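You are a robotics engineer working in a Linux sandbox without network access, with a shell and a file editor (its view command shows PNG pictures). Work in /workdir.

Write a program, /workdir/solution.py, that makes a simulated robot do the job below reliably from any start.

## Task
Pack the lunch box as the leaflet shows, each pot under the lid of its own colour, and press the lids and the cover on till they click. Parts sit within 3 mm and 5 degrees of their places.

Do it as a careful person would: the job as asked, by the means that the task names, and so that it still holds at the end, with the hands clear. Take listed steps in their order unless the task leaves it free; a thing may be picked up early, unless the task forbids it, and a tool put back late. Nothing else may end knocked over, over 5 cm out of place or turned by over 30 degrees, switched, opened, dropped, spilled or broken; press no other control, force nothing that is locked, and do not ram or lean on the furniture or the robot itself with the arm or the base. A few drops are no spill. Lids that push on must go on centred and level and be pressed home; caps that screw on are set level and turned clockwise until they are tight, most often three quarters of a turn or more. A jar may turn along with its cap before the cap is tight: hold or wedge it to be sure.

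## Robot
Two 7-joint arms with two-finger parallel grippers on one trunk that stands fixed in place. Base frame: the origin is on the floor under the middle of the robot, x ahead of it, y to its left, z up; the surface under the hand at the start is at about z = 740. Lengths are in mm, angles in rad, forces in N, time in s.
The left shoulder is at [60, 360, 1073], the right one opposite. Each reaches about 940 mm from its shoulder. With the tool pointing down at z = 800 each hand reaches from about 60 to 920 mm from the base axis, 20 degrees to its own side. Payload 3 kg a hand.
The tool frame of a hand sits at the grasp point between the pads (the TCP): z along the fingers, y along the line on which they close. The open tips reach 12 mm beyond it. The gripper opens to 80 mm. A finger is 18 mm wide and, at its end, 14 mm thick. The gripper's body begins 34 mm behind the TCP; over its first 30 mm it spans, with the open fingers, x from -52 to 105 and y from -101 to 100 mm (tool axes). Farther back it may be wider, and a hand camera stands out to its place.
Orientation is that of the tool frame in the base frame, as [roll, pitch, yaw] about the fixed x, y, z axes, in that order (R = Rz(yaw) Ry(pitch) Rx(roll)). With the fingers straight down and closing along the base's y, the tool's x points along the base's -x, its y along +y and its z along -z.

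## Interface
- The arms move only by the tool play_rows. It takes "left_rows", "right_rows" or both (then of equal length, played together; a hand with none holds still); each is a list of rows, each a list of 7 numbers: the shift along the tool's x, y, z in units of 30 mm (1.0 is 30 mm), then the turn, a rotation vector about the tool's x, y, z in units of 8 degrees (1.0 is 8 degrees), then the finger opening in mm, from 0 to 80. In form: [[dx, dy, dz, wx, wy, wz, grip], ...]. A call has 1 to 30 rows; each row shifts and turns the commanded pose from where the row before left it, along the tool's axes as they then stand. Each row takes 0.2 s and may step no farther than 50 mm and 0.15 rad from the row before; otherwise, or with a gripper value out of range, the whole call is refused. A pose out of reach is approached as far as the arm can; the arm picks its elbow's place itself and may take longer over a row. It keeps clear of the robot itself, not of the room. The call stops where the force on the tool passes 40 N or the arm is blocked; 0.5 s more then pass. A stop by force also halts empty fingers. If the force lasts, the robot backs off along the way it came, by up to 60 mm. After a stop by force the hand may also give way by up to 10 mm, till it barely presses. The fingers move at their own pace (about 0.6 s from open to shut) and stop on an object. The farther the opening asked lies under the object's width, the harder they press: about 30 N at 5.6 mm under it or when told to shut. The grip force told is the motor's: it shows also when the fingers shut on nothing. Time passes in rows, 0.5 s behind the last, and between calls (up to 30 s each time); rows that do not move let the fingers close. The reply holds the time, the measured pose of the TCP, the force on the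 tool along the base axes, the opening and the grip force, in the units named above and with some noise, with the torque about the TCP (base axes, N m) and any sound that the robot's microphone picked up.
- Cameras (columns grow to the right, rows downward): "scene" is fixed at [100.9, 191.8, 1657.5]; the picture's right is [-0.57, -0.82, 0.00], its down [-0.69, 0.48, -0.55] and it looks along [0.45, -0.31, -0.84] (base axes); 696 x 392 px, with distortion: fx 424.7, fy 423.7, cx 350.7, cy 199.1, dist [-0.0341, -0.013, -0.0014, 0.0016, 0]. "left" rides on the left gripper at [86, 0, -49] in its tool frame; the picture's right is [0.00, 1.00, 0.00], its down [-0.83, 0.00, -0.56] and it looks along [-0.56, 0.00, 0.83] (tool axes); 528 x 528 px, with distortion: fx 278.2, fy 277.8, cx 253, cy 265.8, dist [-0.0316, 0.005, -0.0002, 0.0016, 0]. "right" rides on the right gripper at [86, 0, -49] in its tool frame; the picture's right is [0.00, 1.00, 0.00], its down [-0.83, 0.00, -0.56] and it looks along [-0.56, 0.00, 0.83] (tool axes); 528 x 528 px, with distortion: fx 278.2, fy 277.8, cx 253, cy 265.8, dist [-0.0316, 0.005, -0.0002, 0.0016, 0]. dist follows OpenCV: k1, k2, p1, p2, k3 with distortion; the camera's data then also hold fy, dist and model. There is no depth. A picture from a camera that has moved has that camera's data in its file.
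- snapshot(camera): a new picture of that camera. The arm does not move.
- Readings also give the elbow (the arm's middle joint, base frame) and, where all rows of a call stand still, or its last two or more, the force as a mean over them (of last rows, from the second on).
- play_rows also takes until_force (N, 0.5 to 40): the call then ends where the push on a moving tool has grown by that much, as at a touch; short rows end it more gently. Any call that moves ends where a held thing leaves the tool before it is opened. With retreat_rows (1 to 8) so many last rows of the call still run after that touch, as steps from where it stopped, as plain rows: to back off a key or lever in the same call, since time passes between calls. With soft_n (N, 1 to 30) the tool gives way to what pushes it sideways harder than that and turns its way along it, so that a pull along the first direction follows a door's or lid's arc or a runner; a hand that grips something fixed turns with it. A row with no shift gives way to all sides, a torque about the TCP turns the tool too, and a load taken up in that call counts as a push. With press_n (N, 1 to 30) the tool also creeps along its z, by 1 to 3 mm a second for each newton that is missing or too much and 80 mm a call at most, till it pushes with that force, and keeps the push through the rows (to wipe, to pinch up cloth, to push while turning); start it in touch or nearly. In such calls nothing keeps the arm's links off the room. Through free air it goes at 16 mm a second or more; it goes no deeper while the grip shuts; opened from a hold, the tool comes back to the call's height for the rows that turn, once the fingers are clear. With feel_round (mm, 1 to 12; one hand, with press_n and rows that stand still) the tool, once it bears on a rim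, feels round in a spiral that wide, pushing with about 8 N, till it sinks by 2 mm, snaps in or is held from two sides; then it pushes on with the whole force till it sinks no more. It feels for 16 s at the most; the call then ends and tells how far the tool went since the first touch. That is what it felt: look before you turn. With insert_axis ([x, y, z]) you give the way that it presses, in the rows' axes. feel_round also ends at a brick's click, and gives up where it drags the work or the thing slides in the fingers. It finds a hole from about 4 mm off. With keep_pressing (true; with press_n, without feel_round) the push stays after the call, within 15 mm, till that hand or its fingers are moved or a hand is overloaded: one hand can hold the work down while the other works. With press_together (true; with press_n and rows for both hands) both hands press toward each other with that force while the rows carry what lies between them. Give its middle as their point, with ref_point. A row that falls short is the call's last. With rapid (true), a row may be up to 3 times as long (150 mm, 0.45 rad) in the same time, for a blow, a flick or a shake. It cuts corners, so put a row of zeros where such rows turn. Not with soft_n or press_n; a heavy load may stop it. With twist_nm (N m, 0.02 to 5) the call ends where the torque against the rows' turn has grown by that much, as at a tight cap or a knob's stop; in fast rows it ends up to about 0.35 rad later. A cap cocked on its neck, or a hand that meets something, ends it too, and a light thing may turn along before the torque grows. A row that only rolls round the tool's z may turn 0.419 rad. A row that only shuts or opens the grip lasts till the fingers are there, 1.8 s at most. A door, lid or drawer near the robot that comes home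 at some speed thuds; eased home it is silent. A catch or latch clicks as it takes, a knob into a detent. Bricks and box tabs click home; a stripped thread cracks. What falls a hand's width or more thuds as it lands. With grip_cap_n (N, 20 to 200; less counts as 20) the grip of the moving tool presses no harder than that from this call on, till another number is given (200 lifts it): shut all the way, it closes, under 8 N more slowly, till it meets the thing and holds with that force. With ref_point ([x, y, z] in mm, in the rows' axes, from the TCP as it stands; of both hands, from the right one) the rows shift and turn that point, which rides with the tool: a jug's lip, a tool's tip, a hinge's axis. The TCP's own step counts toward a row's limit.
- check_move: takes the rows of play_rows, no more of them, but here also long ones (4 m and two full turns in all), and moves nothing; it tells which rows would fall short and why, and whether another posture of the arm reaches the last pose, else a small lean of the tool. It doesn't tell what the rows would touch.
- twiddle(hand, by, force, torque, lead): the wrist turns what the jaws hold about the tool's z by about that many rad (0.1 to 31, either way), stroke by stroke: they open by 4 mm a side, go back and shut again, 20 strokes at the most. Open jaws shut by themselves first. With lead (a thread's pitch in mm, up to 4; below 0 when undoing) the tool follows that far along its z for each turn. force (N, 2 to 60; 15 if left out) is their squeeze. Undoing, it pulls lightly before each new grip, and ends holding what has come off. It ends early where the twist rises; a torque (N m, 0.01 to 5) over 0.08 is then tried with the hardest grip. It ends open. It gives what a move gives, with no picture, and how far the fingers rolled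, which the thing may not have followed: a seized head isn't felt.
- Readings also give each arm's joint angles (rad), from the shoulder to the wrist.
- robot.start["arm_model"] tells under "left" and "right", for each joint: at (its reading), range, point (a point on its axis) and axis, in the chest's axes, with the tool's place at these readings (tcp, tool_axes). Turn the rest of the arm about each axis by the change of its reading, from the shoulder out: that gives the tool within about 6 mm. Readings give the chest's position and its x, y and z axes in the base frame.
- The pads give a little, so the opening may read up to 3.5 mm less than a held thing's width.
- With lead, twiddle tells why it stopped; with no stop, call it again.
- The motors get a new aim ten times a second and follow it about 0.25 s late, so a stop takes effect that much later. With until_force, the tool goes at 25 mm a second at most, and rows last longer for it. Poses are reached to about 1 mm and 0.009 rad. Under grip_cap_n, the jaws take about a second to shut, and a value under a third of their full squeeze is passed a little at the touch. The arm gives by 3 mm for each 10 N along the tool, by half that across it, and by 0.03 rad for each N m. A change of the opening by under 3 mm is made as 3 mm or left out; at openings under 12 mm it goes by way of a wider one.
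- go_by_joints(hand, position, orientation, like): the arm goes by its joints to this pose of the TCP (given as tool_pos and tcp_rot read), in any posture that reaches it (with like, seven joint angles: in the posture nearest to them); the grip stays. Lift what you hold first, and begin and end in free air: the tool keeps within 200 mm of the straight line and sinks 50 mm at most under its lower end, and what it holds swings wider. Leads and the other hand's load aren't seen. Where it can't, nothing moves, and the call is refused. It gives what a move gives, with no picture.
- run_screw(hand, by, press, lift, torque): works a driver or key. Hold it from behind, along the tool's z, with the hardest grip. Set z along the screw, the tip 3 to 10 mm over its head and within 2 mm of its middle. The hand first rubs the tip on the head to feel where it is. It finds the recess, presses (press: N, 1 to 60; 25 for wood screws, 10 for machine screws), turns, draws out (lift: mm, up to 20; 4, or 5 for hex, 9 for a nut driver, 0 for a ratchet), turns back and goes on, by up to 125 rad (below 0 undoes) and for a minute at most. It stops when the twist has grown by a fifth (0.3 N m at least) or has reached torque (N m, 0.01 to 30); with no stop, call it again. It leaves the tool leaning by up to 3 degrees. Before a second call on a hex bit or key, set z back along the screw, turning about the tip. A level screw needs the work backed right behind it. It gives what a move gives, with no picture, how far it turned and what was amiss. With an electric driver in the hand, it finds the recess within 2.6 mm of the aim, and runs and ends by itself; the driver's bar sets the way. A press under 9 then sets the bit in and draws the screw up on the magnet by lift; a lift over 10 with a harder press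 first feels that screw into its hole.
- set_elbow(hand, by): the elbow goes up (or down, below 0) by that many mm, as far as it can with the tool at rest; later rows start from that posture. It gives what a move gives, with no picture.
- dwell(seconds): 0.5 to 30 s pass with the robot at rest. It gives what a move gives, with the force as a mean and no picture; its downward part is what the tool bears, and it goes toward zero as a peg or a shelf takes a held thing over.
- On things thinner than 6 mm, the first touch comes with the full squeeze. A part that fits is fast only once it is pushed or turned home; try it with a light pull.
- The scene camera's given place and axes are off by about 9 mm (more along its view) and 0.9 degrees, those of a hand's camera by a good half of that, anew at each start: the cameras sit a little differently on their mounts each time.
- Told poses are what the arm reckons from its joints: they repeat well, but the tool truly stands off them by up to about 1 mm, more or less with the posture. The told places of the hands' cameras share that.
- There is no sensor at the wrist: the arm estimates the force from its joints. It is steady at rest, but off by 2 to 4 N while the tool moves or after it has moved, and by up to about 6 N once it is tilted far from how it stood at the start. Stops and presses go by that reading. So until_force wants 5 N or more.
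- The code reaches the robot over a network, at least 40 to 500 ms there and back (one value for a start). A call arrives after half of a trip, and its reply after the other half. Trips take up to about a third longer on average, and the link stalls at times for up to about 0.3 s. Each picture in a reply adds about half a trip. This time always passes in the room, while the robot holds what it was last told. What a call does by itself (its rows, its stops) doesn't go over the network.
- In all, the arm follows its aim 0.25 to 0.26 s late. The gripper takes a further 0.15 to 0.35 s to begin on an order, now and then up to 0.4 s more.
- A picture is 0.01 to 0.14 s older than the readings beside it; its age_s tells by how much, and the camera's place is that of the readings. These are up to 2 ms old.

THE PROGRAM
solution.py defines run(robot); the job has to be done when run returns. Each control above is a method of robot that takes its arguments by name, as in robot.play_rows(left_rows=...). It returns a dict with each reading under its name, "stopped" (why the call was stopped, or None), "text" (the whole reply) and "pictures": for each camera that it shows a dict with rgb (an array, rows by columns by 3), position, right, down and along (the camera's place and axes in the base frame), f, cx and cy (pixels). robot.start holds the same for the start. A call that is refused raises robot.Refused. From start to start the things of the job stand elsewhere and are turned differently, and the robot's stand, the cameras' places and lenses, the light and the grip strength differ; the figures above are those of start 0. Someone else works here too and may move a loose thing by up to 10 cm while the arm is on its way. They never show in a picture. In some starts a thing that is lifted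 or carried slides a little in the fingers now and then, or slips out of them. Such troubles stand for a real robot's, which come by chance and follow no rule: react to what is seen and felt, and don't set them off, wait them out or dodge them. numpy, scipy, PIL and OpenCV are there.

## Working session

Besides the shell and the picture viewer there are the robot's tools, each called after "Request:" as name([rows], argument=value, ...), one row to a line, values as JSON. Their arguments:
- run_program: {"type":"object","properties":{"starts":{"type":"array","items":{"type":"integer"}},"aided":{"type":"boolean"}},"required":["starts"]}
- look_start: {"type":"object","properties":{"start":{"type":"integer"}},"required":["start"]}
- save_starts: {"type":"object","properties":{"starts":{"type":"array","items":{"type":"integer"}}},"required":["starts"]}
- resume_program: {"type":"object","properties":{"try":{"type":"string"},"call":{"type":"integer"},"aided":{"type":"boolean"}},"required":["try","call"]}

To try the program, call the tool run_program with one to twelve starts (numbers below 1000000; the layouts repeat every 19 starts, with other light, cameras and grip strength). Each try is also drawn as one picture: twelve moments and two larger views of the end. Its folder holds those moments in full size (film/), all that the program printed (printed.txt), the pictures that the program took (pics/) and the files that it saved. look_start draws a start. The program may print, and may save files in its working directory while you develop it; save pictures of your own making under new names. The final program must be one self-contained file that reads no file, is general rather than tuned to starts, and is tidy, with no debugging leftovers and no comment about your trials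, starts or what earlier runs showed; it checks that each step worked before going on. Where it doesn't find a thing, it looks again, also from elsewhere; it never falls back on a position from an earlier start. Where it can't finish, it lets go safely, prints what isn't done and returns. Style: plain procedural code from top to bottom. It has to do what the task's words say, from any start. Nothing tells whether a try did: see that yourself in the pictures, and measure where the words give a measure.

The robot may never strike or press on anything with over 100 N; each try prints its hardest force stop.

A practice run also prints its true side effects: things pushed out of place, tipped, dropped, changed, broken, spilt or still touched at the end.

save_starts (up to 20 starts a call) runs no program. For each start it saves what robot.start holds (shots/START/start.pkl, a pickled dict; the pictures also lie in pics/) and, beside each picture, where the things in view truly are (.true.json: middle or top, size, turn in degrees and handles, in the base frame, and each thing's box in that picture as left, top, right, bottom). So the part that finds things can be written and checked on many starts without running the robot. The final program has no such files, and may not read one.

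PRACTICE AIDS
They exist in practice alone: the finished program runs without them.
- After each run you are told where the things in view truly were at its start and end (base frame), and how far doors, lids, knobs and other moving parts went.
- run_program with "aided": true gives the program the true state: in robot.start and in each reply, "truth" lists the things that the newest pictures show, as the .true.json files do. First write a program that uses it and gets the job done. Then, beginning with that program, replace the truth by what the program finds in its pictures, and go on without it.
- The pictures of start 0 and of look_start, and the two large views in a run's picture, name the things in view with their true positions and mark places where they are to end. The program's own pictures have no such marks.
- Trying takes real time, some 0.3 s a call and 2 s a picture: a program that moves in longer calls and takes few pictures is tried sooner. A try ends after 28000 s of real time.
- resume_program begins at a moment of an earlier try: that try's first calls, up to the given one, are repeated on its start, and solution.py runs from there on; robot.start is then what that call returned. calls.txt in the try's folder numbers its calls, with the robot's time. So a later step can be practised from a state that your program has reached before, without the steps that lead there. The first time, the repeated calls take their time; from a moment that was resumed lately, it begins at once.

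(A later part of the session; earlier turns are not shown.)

View /workdir/view/a.png

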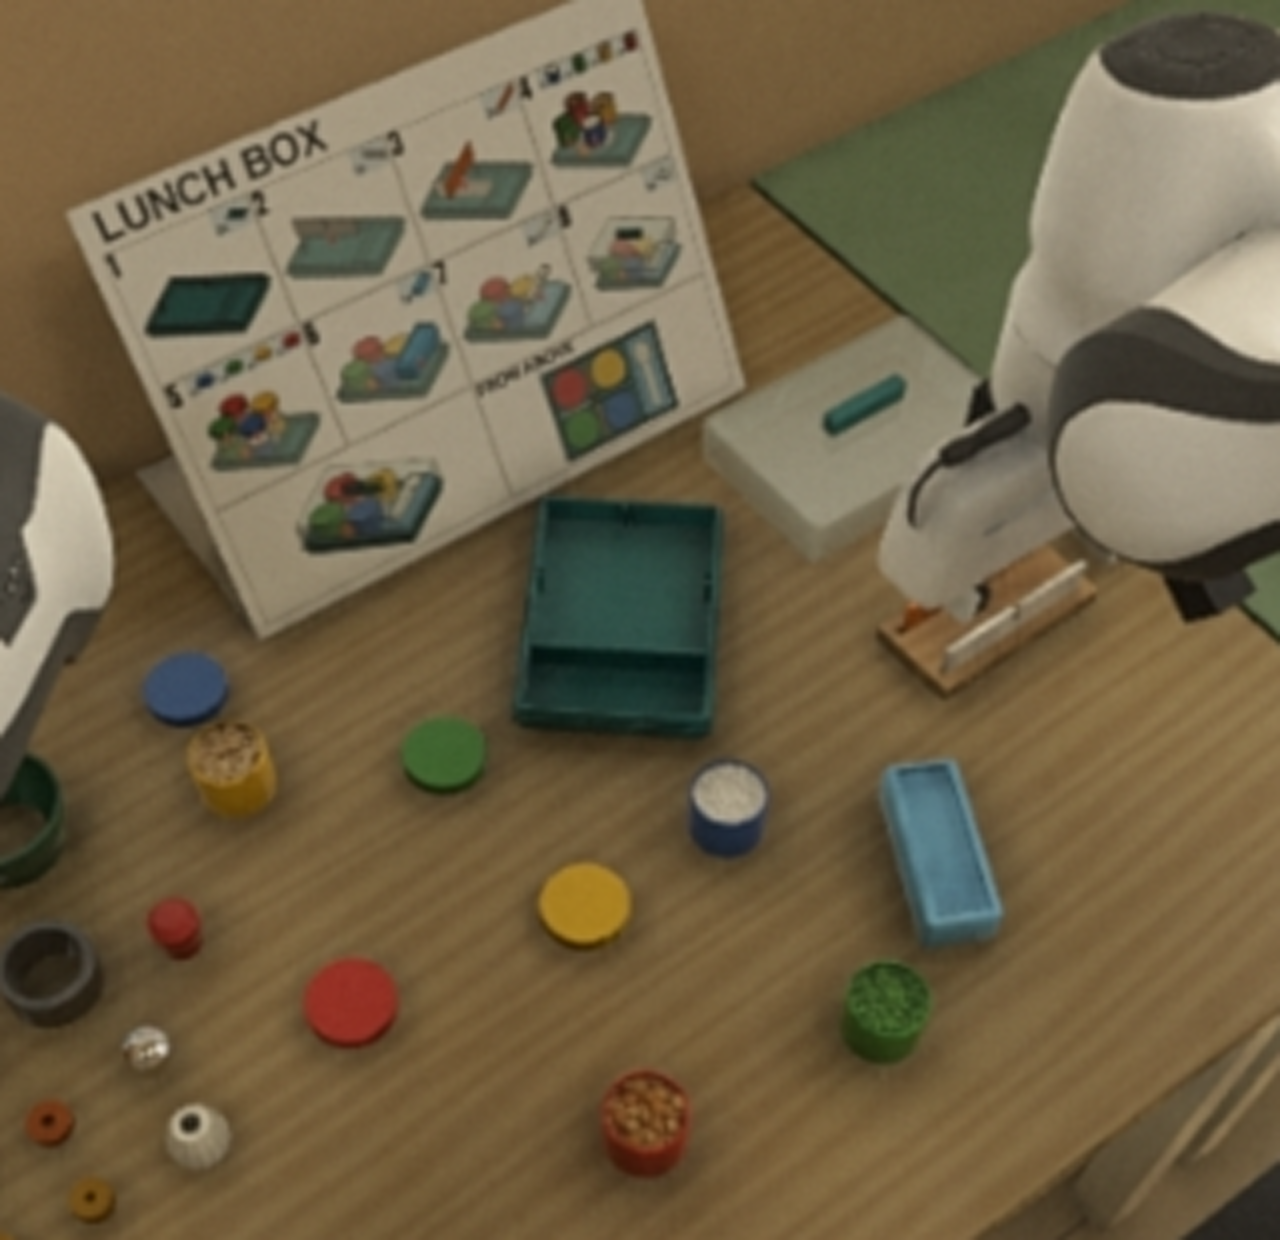

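View /workdir/view/b.png

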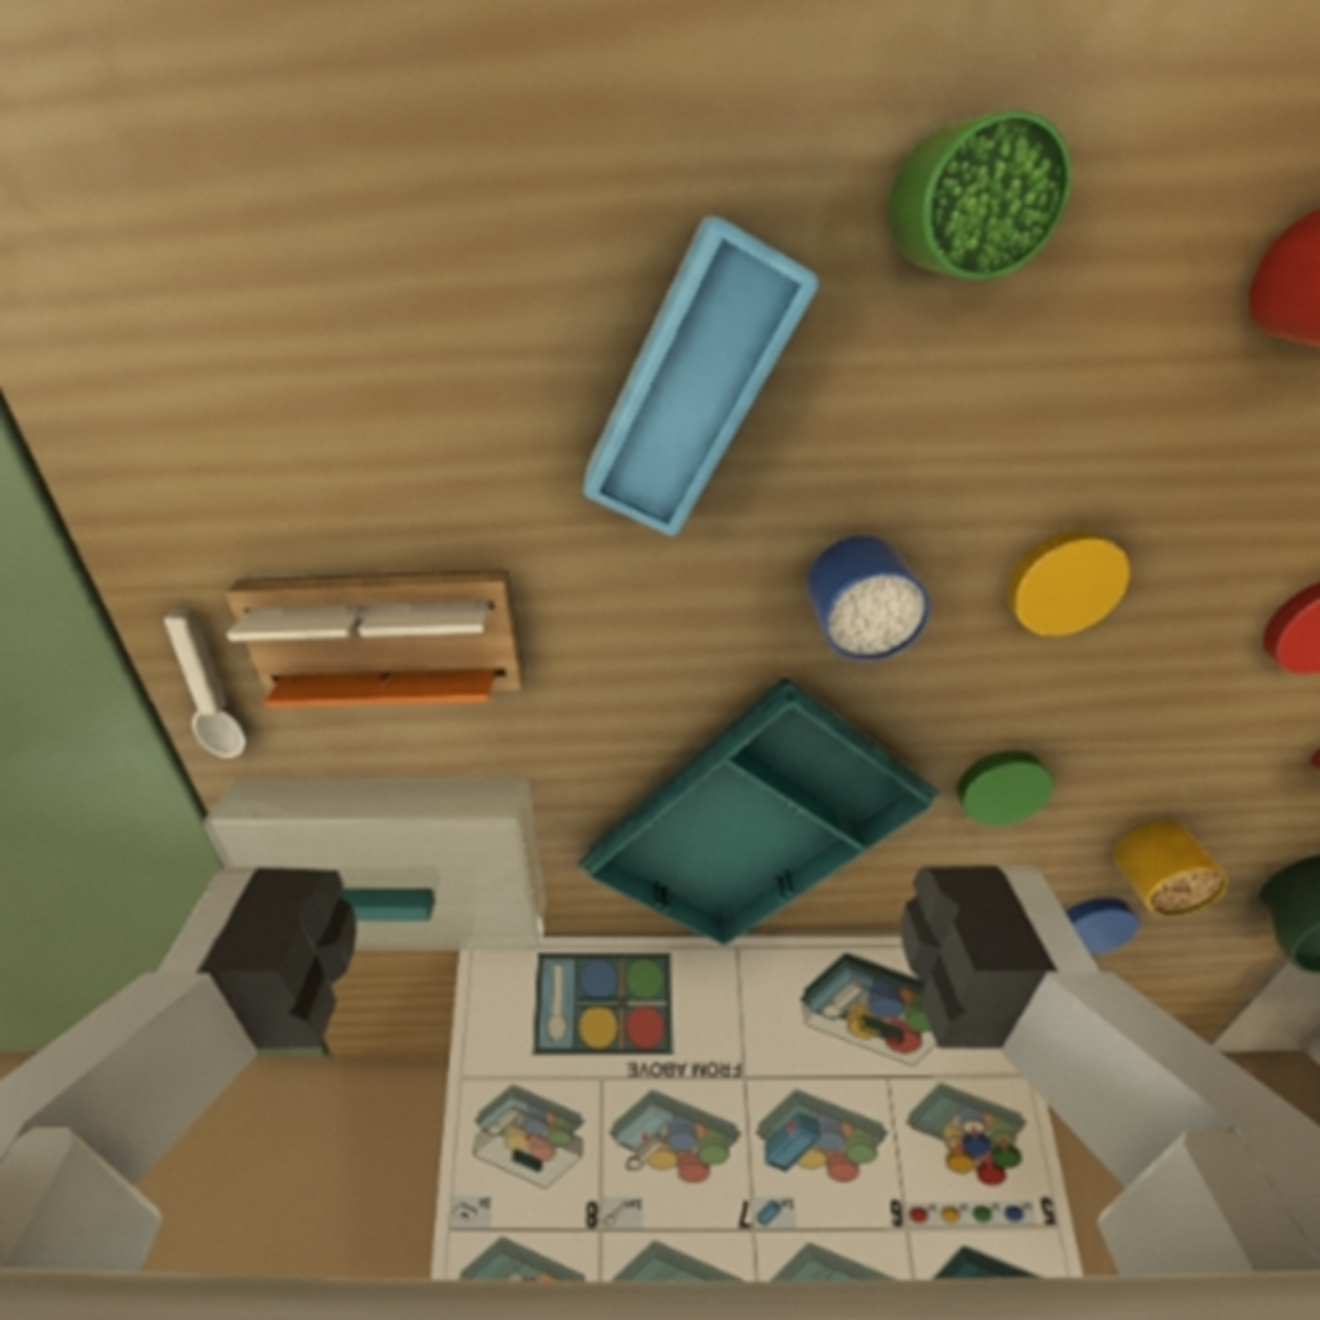

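View /workdir/view/s0.png

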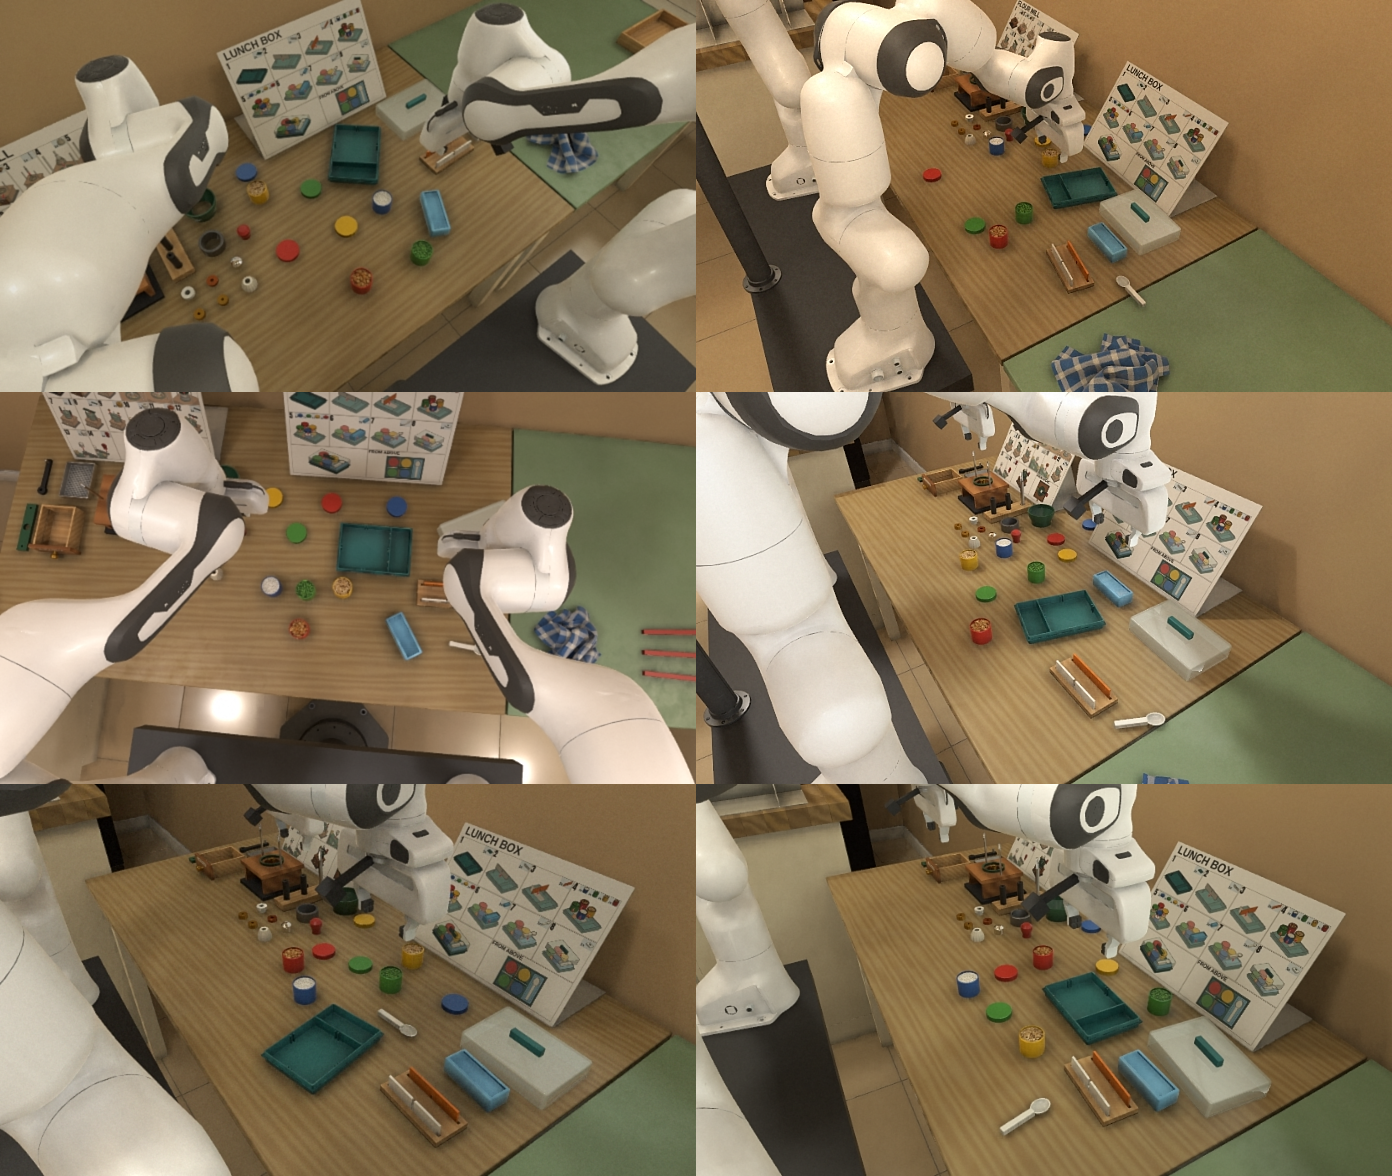

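View /workdir/view/s6.png

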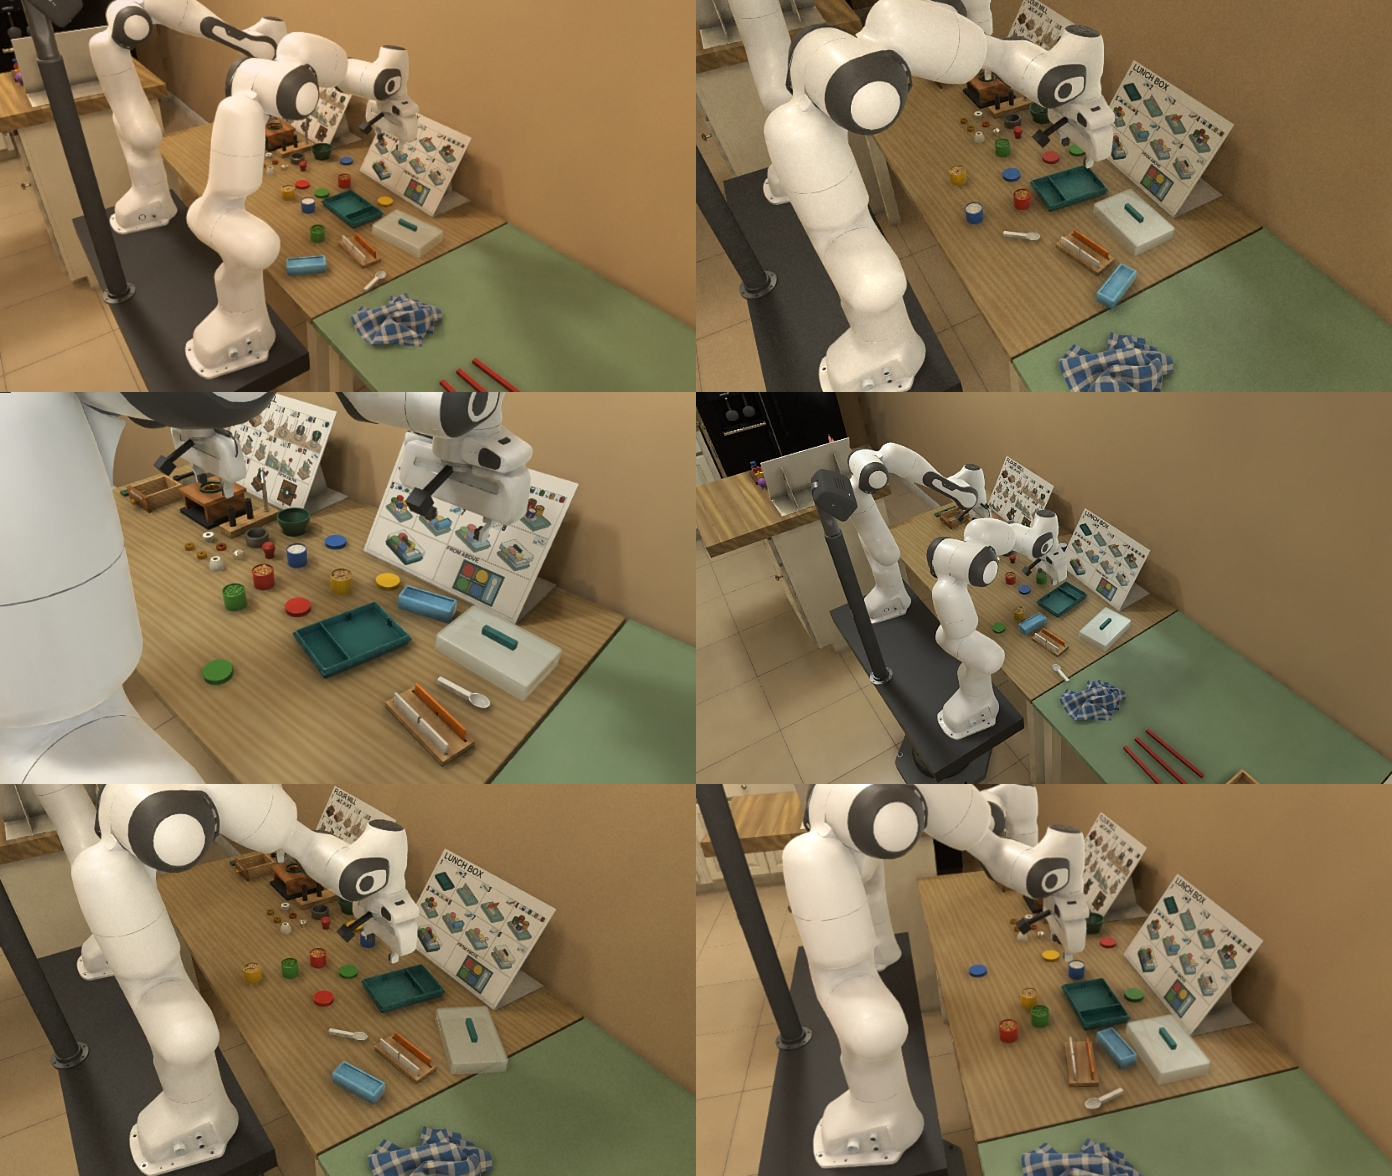

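View /workdir/view/s12.png

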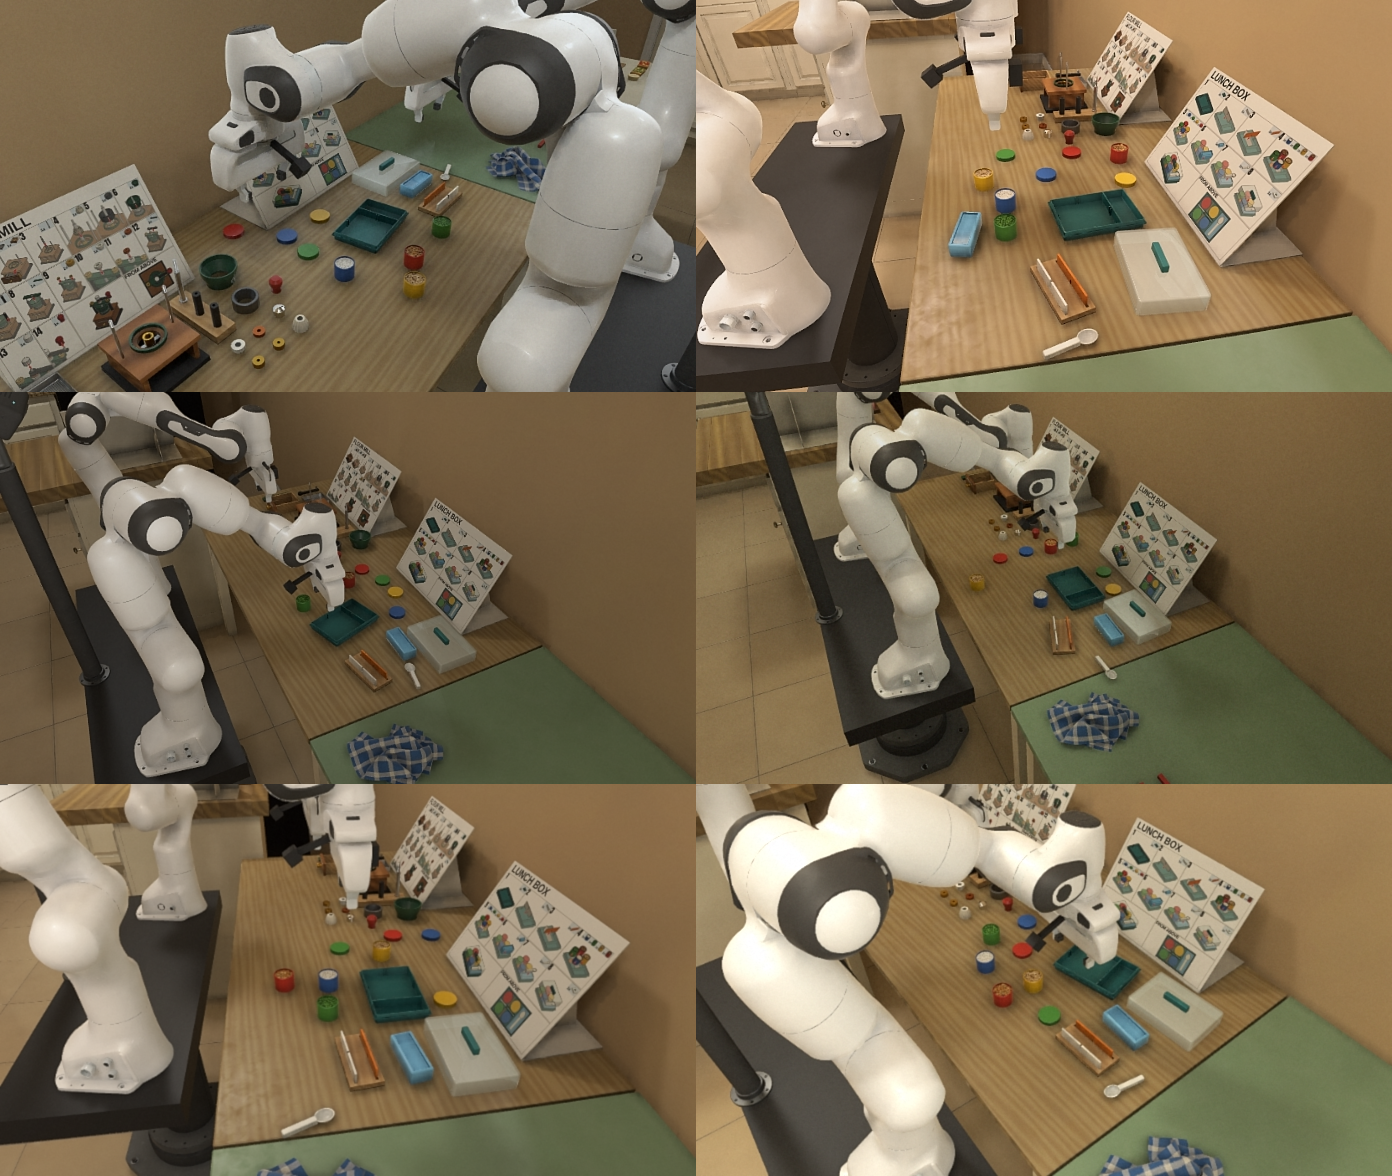

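```bash
cd /workdir; cat > tr.py <<'E'
import json,pickle,numpy as np
def truth(i):
    T={}
    for c in ('scene','right','left'):
        for t in json.load(open(f'shots/{i}/pics/000_{c}.true.json'))['things']: T[t['name']]=t
    return T
def start(i): return pickle.load(open(f'shots/{i}/start.pkl','rb'))
E
python3 -c "
from tr import *
names=['lunch box','lunch box cover','white divider','orange divider','ice pack','picnic spoon']+[c+' '+k for k in ('pot','lid') for c in ('red','yellow','green','blue')]
oth=set()
for i in range(19):
    T=truth(i); s=start(i)
    print(i,' '.join('%s'%('%d,%d,%d'%(*T[n]['centre'][:2],T[n]['yaw']) if k<6 else '%d,%d'%tuple(T[n]['centre'][:2])) if n in T else '-' for k,n in enumerate(names)))
    oth|=set(T)-set(names)
print(oth)
for i in range(19):
    T=truth(i); s=start(i)
    print(i,s['left_tool_pos'],s['right_tool_pos'],s['chest position'],T['lunch box']['foot_top_z'],T['lunch box']['size'],s['pictures']['right']['f'],s['pictures']['right']['cx'],s['pictures']['right']['cy'],s['pictures']['scene']['position'])
"
```

```text
0 697,-232,141 730,-470,-89 535,-443,-88 577,-441,-88 426,-282,63 589,-551,-93 384,-26 732,50 359,-182 525,-192 553,69 526,-83 672,-72 818,42
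1 691,-109,164 746,-317,-93 477,-349,-101 518,-357,-101 623,-339,-3 579,-492,-1 391,-181 693,48 494,-135 581,192 351,174 735,160 364,-96 895,144
2 680,-80,-90 741,-359,-63 556,-273,-89 598,-273,-89 457,-171,121 445,-341,174 452,95 568,-5 552,89 554,179 803,47 805,210 710,133 808,-131
3 557,-141,164 741,-357,-91 460,-342,-89 502,-341,-89 732,-133,177 519,-474,-115 370,-95 470,190 599,32 584,190 754,166 731,72 449,41 899,179
4 435,-89,14 718,-321,-89 474,-298,-91 516,-299,-91 602,-314,-4 591,-113,-174 524,180 758,37 659,-7 487,68 614,191 777,251 652,94 729,-134
5 677,-13,-92 769,-262,-97 549,-208,-94 591,-211,-94 649,-241,0 427,-203,-79 673,191 513,-61 809,-81 473,174 575,194 800,100 500,69 876,287
6 630,-30,-90 685,-261,-78 486,-237,-94 528,-240,-94 327,-214,-118 457,-380,-72 713,133 495,181 442,-101 508,64 582,227 761,-55 607,129 833,289
7 694,-88,174 764,-304,-90 570,-330,-75 611,-320,-75 590,-463,-67 479,-187,-130 545,-74 432,122 613,177 403,-56 731,72 850,165 826,62 581,59
8 568,-135,165 732,-358,-90 491,-364,-101 532,-372,-101 752,-177,17 606,-371,-175 568,147 678,6 478,130 679,161 563,22 767,-54 334,-19 806,159
9 662,-89,8 683,-350,-167 439,-267,-80 481,-260,-80 464,-137,91 395,-417,-4 557,164 453,-56 672,77 897,203 760,118 768,216 342,-62 572,73
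10 677,-212,-8 699,-465,-117 513,-430,-81 554,-423,-81 394,-442,24 456,-288,-136 536,21 342,55 443,19 718,34 472,-133 732,135 589,-65 856,82
11 630,-80,-90 732,-308,-90 495,-285,-104 535,-295,-104 613,-273,9 526,-414,104 371,-142 459,-21 465,-107 633,80 798,230 589,200 757,-68 350,179
12 614,-50,-83 734,-304,-90 505,-277,-90 547,-277,-90 623,-302,-1 589,-435,18 446,9 394,94 453,-144 555,147 894,192 756,-3 679,135 765,121
13 684,-193,5 757,-391,-94 544,-405,-75 584,-395,-75 388,-221,167 556,-525,-74 817,55 435,-16 474,-219 482,-119 692,110 800,-58 501,128 600,4
14 612,-124,18 832,-358,-90 560,-357,-80 601,-349,-80 723,-303,-1 691,-429,-12 719,69 634,115 522,16 640,203 803,125 844,-56 839,28 794,-155
15 630,-230,-90 736,-451,-86 462,-412,-112 501,-428,-112 622,-466,-2 535,-593,-178 661,21 330,-68 761,34 492,-242 465,52 749,-291 772,-187 572,53
16 630,-230,-90 732,-458,-90 487,-438,-86 529,-435,-86 612,-454,7 395,-576,-70 372,-148 640,-47 465,-277 480,-167 699,60 750,-267 533,9 812,46
17 686,-180,-76 737,-409,-84 477,-362,-87 519,-359,-87 604,-375,-2 495,-490,79 428,-117 517,-123 532,94 459,10 573,2 733,-12 489,-230 656,94
18 661,-173,-84 740,-409,-104 552,-366,-96 594,-371,-96 480,-206,14 446,-446,82 615,-21 450,48 798,91 465,-73 719,5 790,-230 899,140 544,160
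{'slotted block', 'pillar', 'dome nut', 'crank grip', 'grinding cone', 'thumb nut'}
0 [651.2, 211.0, 1020.6] [440.3, -306.6, 1012.1] [0.0, -0.0, 1072.9] [740.0, 766.0] [194.0, 133.0, 26.0] 278.2 253.0 265.8 [ 100.9  191.8 1657.5]
1 [520.0, 297.2, 1050.3] [551.5, -179.0, 983.9] [0.1, 0.1, 1073.0] [740.0, 766.0] [194.0, 133.0, 26.0] 278.2 253.0 265.8 [  -17.3 -1055.2  1699.5]
2 [643.9, 229.5, 1076.9] [609.2, -289.7, 1015.9] [-0.2, -0.1, 1073.1] [740.0, 766.0] [194.0, 133.0, 26.0] 278.2 253.0 265.8 [ 370.3  -45.2 1842.2]
3 [588.2, 332.0, 1042.9] [586.0, -274.7, 1057.1] [-0.1, -0.0, 1072.9] [740.0, 766.0] [194.0, 133.0, 26.0] 278.2 253.0 265.8 [ 109.5 -787.4 1455.6]
4 [603.3, 282.4, 1000.5] [485.1, -192.6, 1061.3] [-0.1, 0.1, 1073.1] [740.0, 766.0] [194.0, 133.0, 26.0] 278.2 253.0 265.8 [  67.4 -703.7 1428.8]
5 [519.8, 428.0, 1028.9] [563.9, -160.2, 1039.1] [-0.0, -0.0, 1073.0] [740.0, 766.0] [194.0, 133.0, 26.0] 278.2 253.0 265.8 [ 207.6 -672.4 1392.1]
6 [560.5, 329.6, 1066.7] [654.7, -186.2, 1067.4] [-0.1, 0.2, 1072.9] [740.0, 766.0] [194.0, 133.0, 26.0] 278.2 253.0 265.8 [ -272.8 -1263.7  1729.9]
7 [577.6, 223.9, 1030.5] [576.9, -282.6, 1053.6] [0.1, -0.1, 1073.1] [740.0, 766.0] [194.0, 133.0, 26.0] 278.2 253.0 265.8 [   33.5 -1044.6  1744.8]
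8 [513.6, 198.3, 991.5] [633.4, -291.0, 1045.0] [-0.0, -0.3, 1073.0] [740.0, 766.0] [194.0, 133.0, 26.0] 278.2 253.0 265.8 [  41.5 -656.3 1413.5]
9 [519.4, 342.2, 991.6] [504.0, -187.3, 1033.5] [-0.0, 0.0, 1072.9] [740.0, 766.0] [194.0, 133.0, 26.0] 278.2 253.0 265.8 [ -422.8 -1415.   2291.2]
10 [488.5, 172.7, 1052.8] [537.4, -303.9, 997.0] [-0.1, 0.1, 1072.9] [740.0, 766.0] [194.0, 133.0, 26.0] 278.2 253.0 265.8 [   -2.5 -1093.9  1662.7]
11 [503.9, 213.3, 1004.9] [509.1, -135.5, 989.4] [0.0, 0.1, 1072.9] [740.0, 766.0] [194.0, 133.0, 26.0] 278.2 253.0 265.8 [  162.2 -1153.4  1628.3]
12 [598.3, 335.0, 1074.3] [563.8, -222.1, 1038.4] [0.1, 0.1, 1072.9] [740.0, 766.0] [194.0, 133.0, 26.0] 278.2 253.0 265.8 [  -5.   886.2 1563.2]
13 [508.0, 115.2, 1018.7] [467.4, -254.4, 1050.9] [-0.1, -0.0, 1073.1] [740.0, 766.0] [194.0, 133.0, 26.0] 278.2 253.0 265.8 [ 450.1 -938.9 1345.9]
14 [494.1, 247.4, 1084.2] [496.4, -238.6, 978.5] [0.0, -0.1, 1072.9] [740.0, 766.0] [194.0, 133.0, 26.0] 278.2 253.0 265.8 [   82.  -1288.4  1877.5]
15 [583.8, 115.8, 993.6] [508.7, -291.4, 1036.4] [-0.0, -0.0, 1072.7] [740.0, 766.0] [194.0, 133.0, 26.0] 278.2 253.0 265.8 [  -82.6 -1446.7  1888. ]
16 [480.5, 67.7, 1044.4] [500.7, -338.5, 1076.3] [-0.1, 0.0, 1072.9] [740.0, 766.0] [194.0, 133.0, 26.0] 278.2 253.0 265.8 [  379.6 -1082.6  1400.7]
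17 [554.2, 217.0, 1007.1] [490.1, -301.2, 1022.3] [0.1, -0.0, 1073.0] [740.0, 766.0] [194.0, 133.0, 26.0] 278.2 253.0 265.8 [ -22.7 -878.5 1716.9]
18 [641.5, 219.3, 1022.3] [618.5, -277.8, 992.7] [-0.0, -0.1, 1073.0] [740.0, 766.0] [194.0, 133.0, 26.0] 278.2 253.0 265.8 [ -142.3 -1028.8  1563.4]
```

Request:
look_start(start=8)

```text
t: 0.0
left_tool_pos: [513.6, 198.3, 991.5]
left_tcp_rot: [-3.142, 0.0, -3.142]
left_force: [0.0, 0.0, 0.0]
left_ft_torque: [0.0, 0.0, 0.0]
left_gripper_width: 79.9
left_gripper_force: 0.1
left_joint angles: [0.267, -0.091, 0.075, 2.398, 0.009, 0.836, 0.335]
left_elbow: [109.9, 340.0, 1395.0]
right_tool_pos: [633.4, -291.0, 1045.0]
right_tcp_rot: [3.142, 0.0, -3.142]
right_force: [0.0, 0.0, 0.0]
right_ft_torque: [0.0, 0.0, 0.0]
right_gripper_width: 79.9
right_gripper_force: 0.0
right_joint angles: [0.087, 0.112, 0.033, 1.997, -0.003, 1.031, 0.122]
right_elbow: [177.0, -347.0, 1378.0]
chest position: [-0.0, -0.3, 1073.0]
chest axes: [[1.0, 0.0, 0.0], [0.0, 1.0, 0.0], [0.0, 0.0, 1.0]]
pictures: runs/002_start8/pics/000_scene.png, runs/002_start8/pics/000_right.png, runs/002_start8/pics/000_left.png
```

```bash
cd /workdir; python3 -c "
import cv2, numpy as np
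ims=[cv2.imread(f'shots/{i}/pics/000_right.png') for i in (2,3,6,8,12,18)]
cv2.imwrite(f'view/a.png',np.vstack([np.hstack(ims[j:j+3]) for j in (0,3)]))
"; ls; ls pics
```

```text
pics
runs
shots
start0
tr.py
view
```

View /workdir/view/a.png

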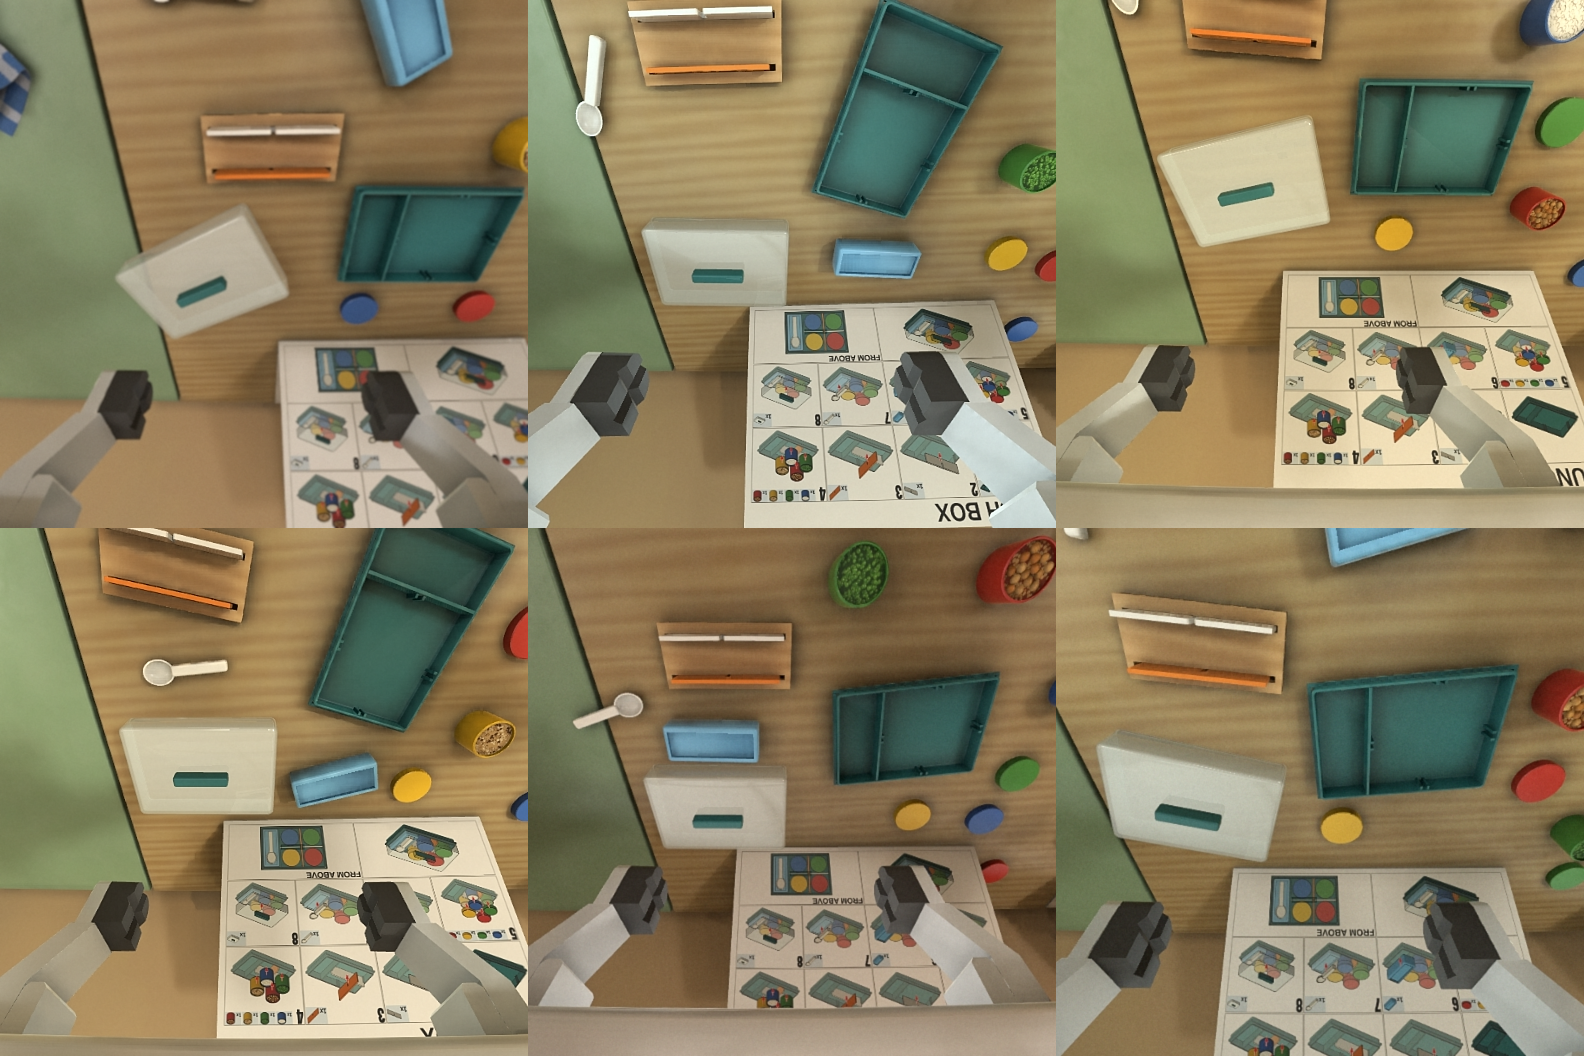

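```bash
cd /workdir; python3 -c "
from tr import *
from scipy.spatial.transform import Rotation as Rt
np.set_printoptions(precision=3,suppress=True,linewidth=200)
for i in range(19):
    s=start(i)
    for h in ('right','left'):
        R=Rt.from_euler('xyz',s[h+'_tcp_rot']).as_matrix(); p=np.array(s[h+'_tool_pos']); c=s['pictures'][h]
        print(i,h,R.T@(c['position']-p),R.T@c['right'],R.T@c['along'],c['f'],c['cx'],c['cy'],c['dist'],c['rgb'].shape) if h=='right' or i<3 else 0
"
```

```text
0 right [ 85.     -0.057 -48.9  ] [0.001 1.    0.   ] [-0.561  0.     0.828] 278.2 253.0 265.8 [-0.032  0.005 -0.     0.002  0.   ] (528, 528, 3)
0 left [ 85.1    -0.064 -48.7  ] [ 0.001  1.    -0.   ] [-0.561  0.001  0.828] 278.2 253.0 265.8 [-0.032  0.005 -0.     0.002  0.   ] (528, 528, 3)
1 right [ 85.999  -0.466 -48.6  ] [-0.  1. -0.] [-0.562  0.     0.827] 278.2 253.0 265.8 [-0.032  0.005 -0.     0.002  0.   ] (528, 528, 3)
1 left [ 86.1    -0.531 -48.6  ] [-0.     1.     0.001] [-0.562 -0.001  0.827] 278.2 253.0 265.8 [-0.032  0.005 -0.     0.002  0.   ] (528, 528, 3)
2 right [ 85.701  -1.02  -48.601] [0.001 1.    0.002] [-0.561 -0.001  0.828] 278.2 253.0 265.8 [-0.032  0.005 -0.     0.002  0.   ] (528, 528, 3)
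2 left [ 86.001  -0.84  -48.499] [0.002 1.    0.001] [-0.562  0.001  0.827] 278.2 253.0 265.8 [-0.032  0.005 -0.     0.002  0.   ] (528, 528, 3)
3 right [ 86.4    -0.669 -48.5  ] [-0.001  1.     0.   ] [-0.562 -0.001  0.827] 278.2 253.0 265.8 [-0.032  0.005 -0.     0.002  0.   ] (528, 528, 3)
4 right [ 85.899   0.974 -48.602] [-0.001  1.    -0.001] [-0.562  0.001  0.827] 278.2 253.0 265.8 [-0.032  0.005 -0.     0.002  0.   ] (528, 528, 3)
5 right [ 86.503  -0.537 -48.771] [-0.001  1.    -0.   ] [-0.563 -0.001  0.827] 278.2 253.0 265.8 [-0.032  0.005 -0.     0.002  0.   ] (528, 528, 3)
6 right [ 85.9     0.522 -48.8  ] [-0.001  1.    -0.001] [-0.562  0.     0.827] 278.2 253.0 265.8 [-0.032  0.005 -0.     0.002  0.   ] (528, 528, 3)
7 right [ 85.797  -0.729 -48.827] [ 0.001  1.    -0.   ] [-0.562  0.001  0.827] 278.2 253.0 265.8 [-0.032  0.005 -0.     0.002  0.   ] (528, 528, 3)
8 right [ 86.5     0.145 -48.5  ] [ 0.001  1.    -0.002] [-0.562  0.002  0.827] 278.2 253.0 265.8 [-0.032  0.005 -0.     0.002  0.   ] (528, 528, 3)
9 right [ 85.704  -0.657 -48.843] [0. 1. 0.] [-0.561 -0.     0.828] 278.2 253.0 265.8 [-0.032  0.005 -0.     0.002  0.   ] (528, 528, 3)
10 right [ 86.3   -0.52 -48.9 ] [0.001 1.    0.   ] [-0.562  0.001  0.827] 278.2 253.0 265.8 [-0.032  0.005 -0.     0.002  0.   ] (528, 528, 3)
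11 right [ 86.098   0.071 -48.728] [ 0.001  1.    -0.   ] [-0.563  0.001  0.826] 278.2 253.0 265.8 [-0.032  0.005 -0.     0.002  0.   ] (528, 528, 3)
12 right [ 85.6     0.464 -48.5  ] [-0.  1.  0.] [-0.561 -0.     0.828] 278.2 253.0 265.8 [-0.032  0.005 -0.     0.002  0.   ] (528, 528, 3)
13 right [ 86.399   0.119 -48.927] [-0.001  1.     0.   ] [-0.562 -0.     0.827] 278.2 253.0 265.8 [-0.032  0.005 -0.     0.002  0.   ] (528, 528, 3)
14 right [ 85.9    -0.531 -48.9  ] [-0.001  1.     0.   ] [-0.563 -0.001  0.827] 278.2 253.0 265.8 [-0.032  0.005 -0.     0.002  0.   ] (528, 528, 3)
15 right [ 86.8     0.136 -48.8  ] [ 0.002  1.    -0.   ] [-0.563  0.001  0.826] 278.2 253.0 265.8 [-0.032  0.005 -0.     0.002  0.   ] (528, 528, 3)
16 right [ 85.302  -0.28  -48.771] [-0.002  1.    -0.   ] [-0.561 -0.001  0.827] 278.2 253.0 265.8 [-0.032  0.005 -0.     0.002  0.   ] (528, 528, 3)
17 right [ 86.4    -0.622 -48.6  ] [0.001 1.    0.   ] [-0.562  0.     0.827] 278.2 253.0 265.8 [-0.032  0.005 -0.     0.002  0.   ] (528, 528, 3)
18 right [ 85.404   0.384 -48.571] [0.002 1.    0.001] [-0.561  0.     0.828] 278.2 253.0 265.8 [-0.032  0.005 -0.     0.002  0.   ] (528, 528, 3)
```

View /workdir/runs/002_start8/pics/000_scene.png

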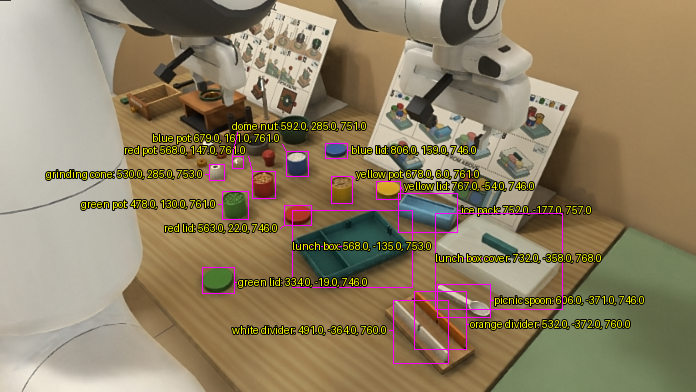

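```bash
cd /workdir; cat > lib0.py <<'E'
import numpy as np, cv2, pickle, time
from scipy.spatial.transform import Rotation as Rt
np.set_printoptions(precision=2,suppress=True,linewidth=200)
R0=np.diag([-1.,1,-1])
def Rz(a): return Rt.from_euler('z',a,degrees=True).as_matrix()
def Ry(a): return Rt.from_euler('y',a,degrees=True).as_matrix()
def Rx(a): return Rt.from_euler('x',a,degrees=True).as_matrix()
def down(yaw,tilt=0): return Rz(yaw)@R0@Ry(tilt)
class S: pass
def pose(r,h='right'): return np.array(r[h+'_tool_pos']),Rt.from_euler('xyz',r[h+'_tcp_rot']).as_matrix()
def rows_to(p0,Ra,p1,Rb,grip,step=40,turn=0.14):
    rv=Rt.from_matrix(Ra.T@Rb).as_rotvec()
    n=max(1,int(np.ceil(max(np.linalg.norm(p1-p0)/step,np.linalg.norm(rv)/turn))))
    rows=[];R=Ra
    for i in range(n):
        rows.append([*(R.T@(p1-p0)/n/30),*(rv/n/np.radians(8)),grip]); R=R@Rt.from_rotvec(rv/n).as_matrix()
    return [[float(x) for x in r] for r in rows]
def move(robot,p,R,grip=80,h='right',step=40,**kw):
    p0,Ra=pose(S.r,h)
    rows=rows_to(p0,Ra,np.array(p,float),R,grip,step)
    for k in range(0,len(rows),30):
        t=time.time()
        S.r=robot.play_rows(**{h+'_rows':rows[k:k+30]},**kw)
    q,Rq=pose(S.r,h)
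    print('move',np.array(p),'err',q-p,np.degrees(Rt.from_matrix(Rq@R.T).as_rotvec()),'stop',S.r['stopped'],'pics',list(S.r.get('pictures',{})),'t',S.r['t'],'F',S.r[h+'_force'],'w',S.r[h+'_gripper_width'],'q',S.r[h+'_joint angles'],'real %.1f'%(time.time()-t))
    return S.r
def cam_at(c,target,yaw):
    # tool pose that puts the camera at c, looking at target
    d=np.array(target,float)-c; d/=np.linalg.norm(d)
    r=np.array([-np.sin(np.radians(yaw)),np.cos(np.radians(yaw)),0]); r-=d*(r@d); r/=np.linalg.norm(r)
    Rc=np.column_stack([r,np.cross(d,r),d])
    M=np.array([[0,1,0],[-0.827,0,-0.562],[-0.562,0,0.827]]).T
    U,_,V=np.linalg.svd(M); M=U@V
    R=Rc@M.T
    return np.array(c)-R@np.array([86,0,-48.7]),R
E
cat lib0.py > solution.py; cat >> solution.py <<'E'
def run(robot):
    S.r=robot.start
    print(robot.start.get('truth'))
    print([a for a in dir(robot) if not a.startswith('_')])
    log=[]
    def snap():
        t=time.time()
        r=robot.snapshot(camera='right'); log.append(r); print('snap',time.time()-t,list(r['pictures']))
        return r
    r=move(robot,[600,-250,1000],down(0))
    print(r['text'])
    r=snap(); print(r['text']); print(r.get('truth'))
    for y,z in ((-140,900),(-210,930),(-70,930),(-200,830)):
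        p,R=cam_at(np.array([740.,y,z+100]) if z>850 else np.array([760.,y,z+100]),[930,y,z-10],0)
        print(p)
        move(robot,p,R); snap()
    move(robot,[600,-150,950],down(0))
    for p,yaw in (([568,-135,860],-15),([568,-135,830],75),([510,-368,840],-11),([510,-368,820],79),([606,-371,810],0),([732,-358,860],0)):
        move(robot,p,down(yaw)); snap()
    pickle.dump(log,open('log.pkl','wb'))
E
```

```text
(no output)
```

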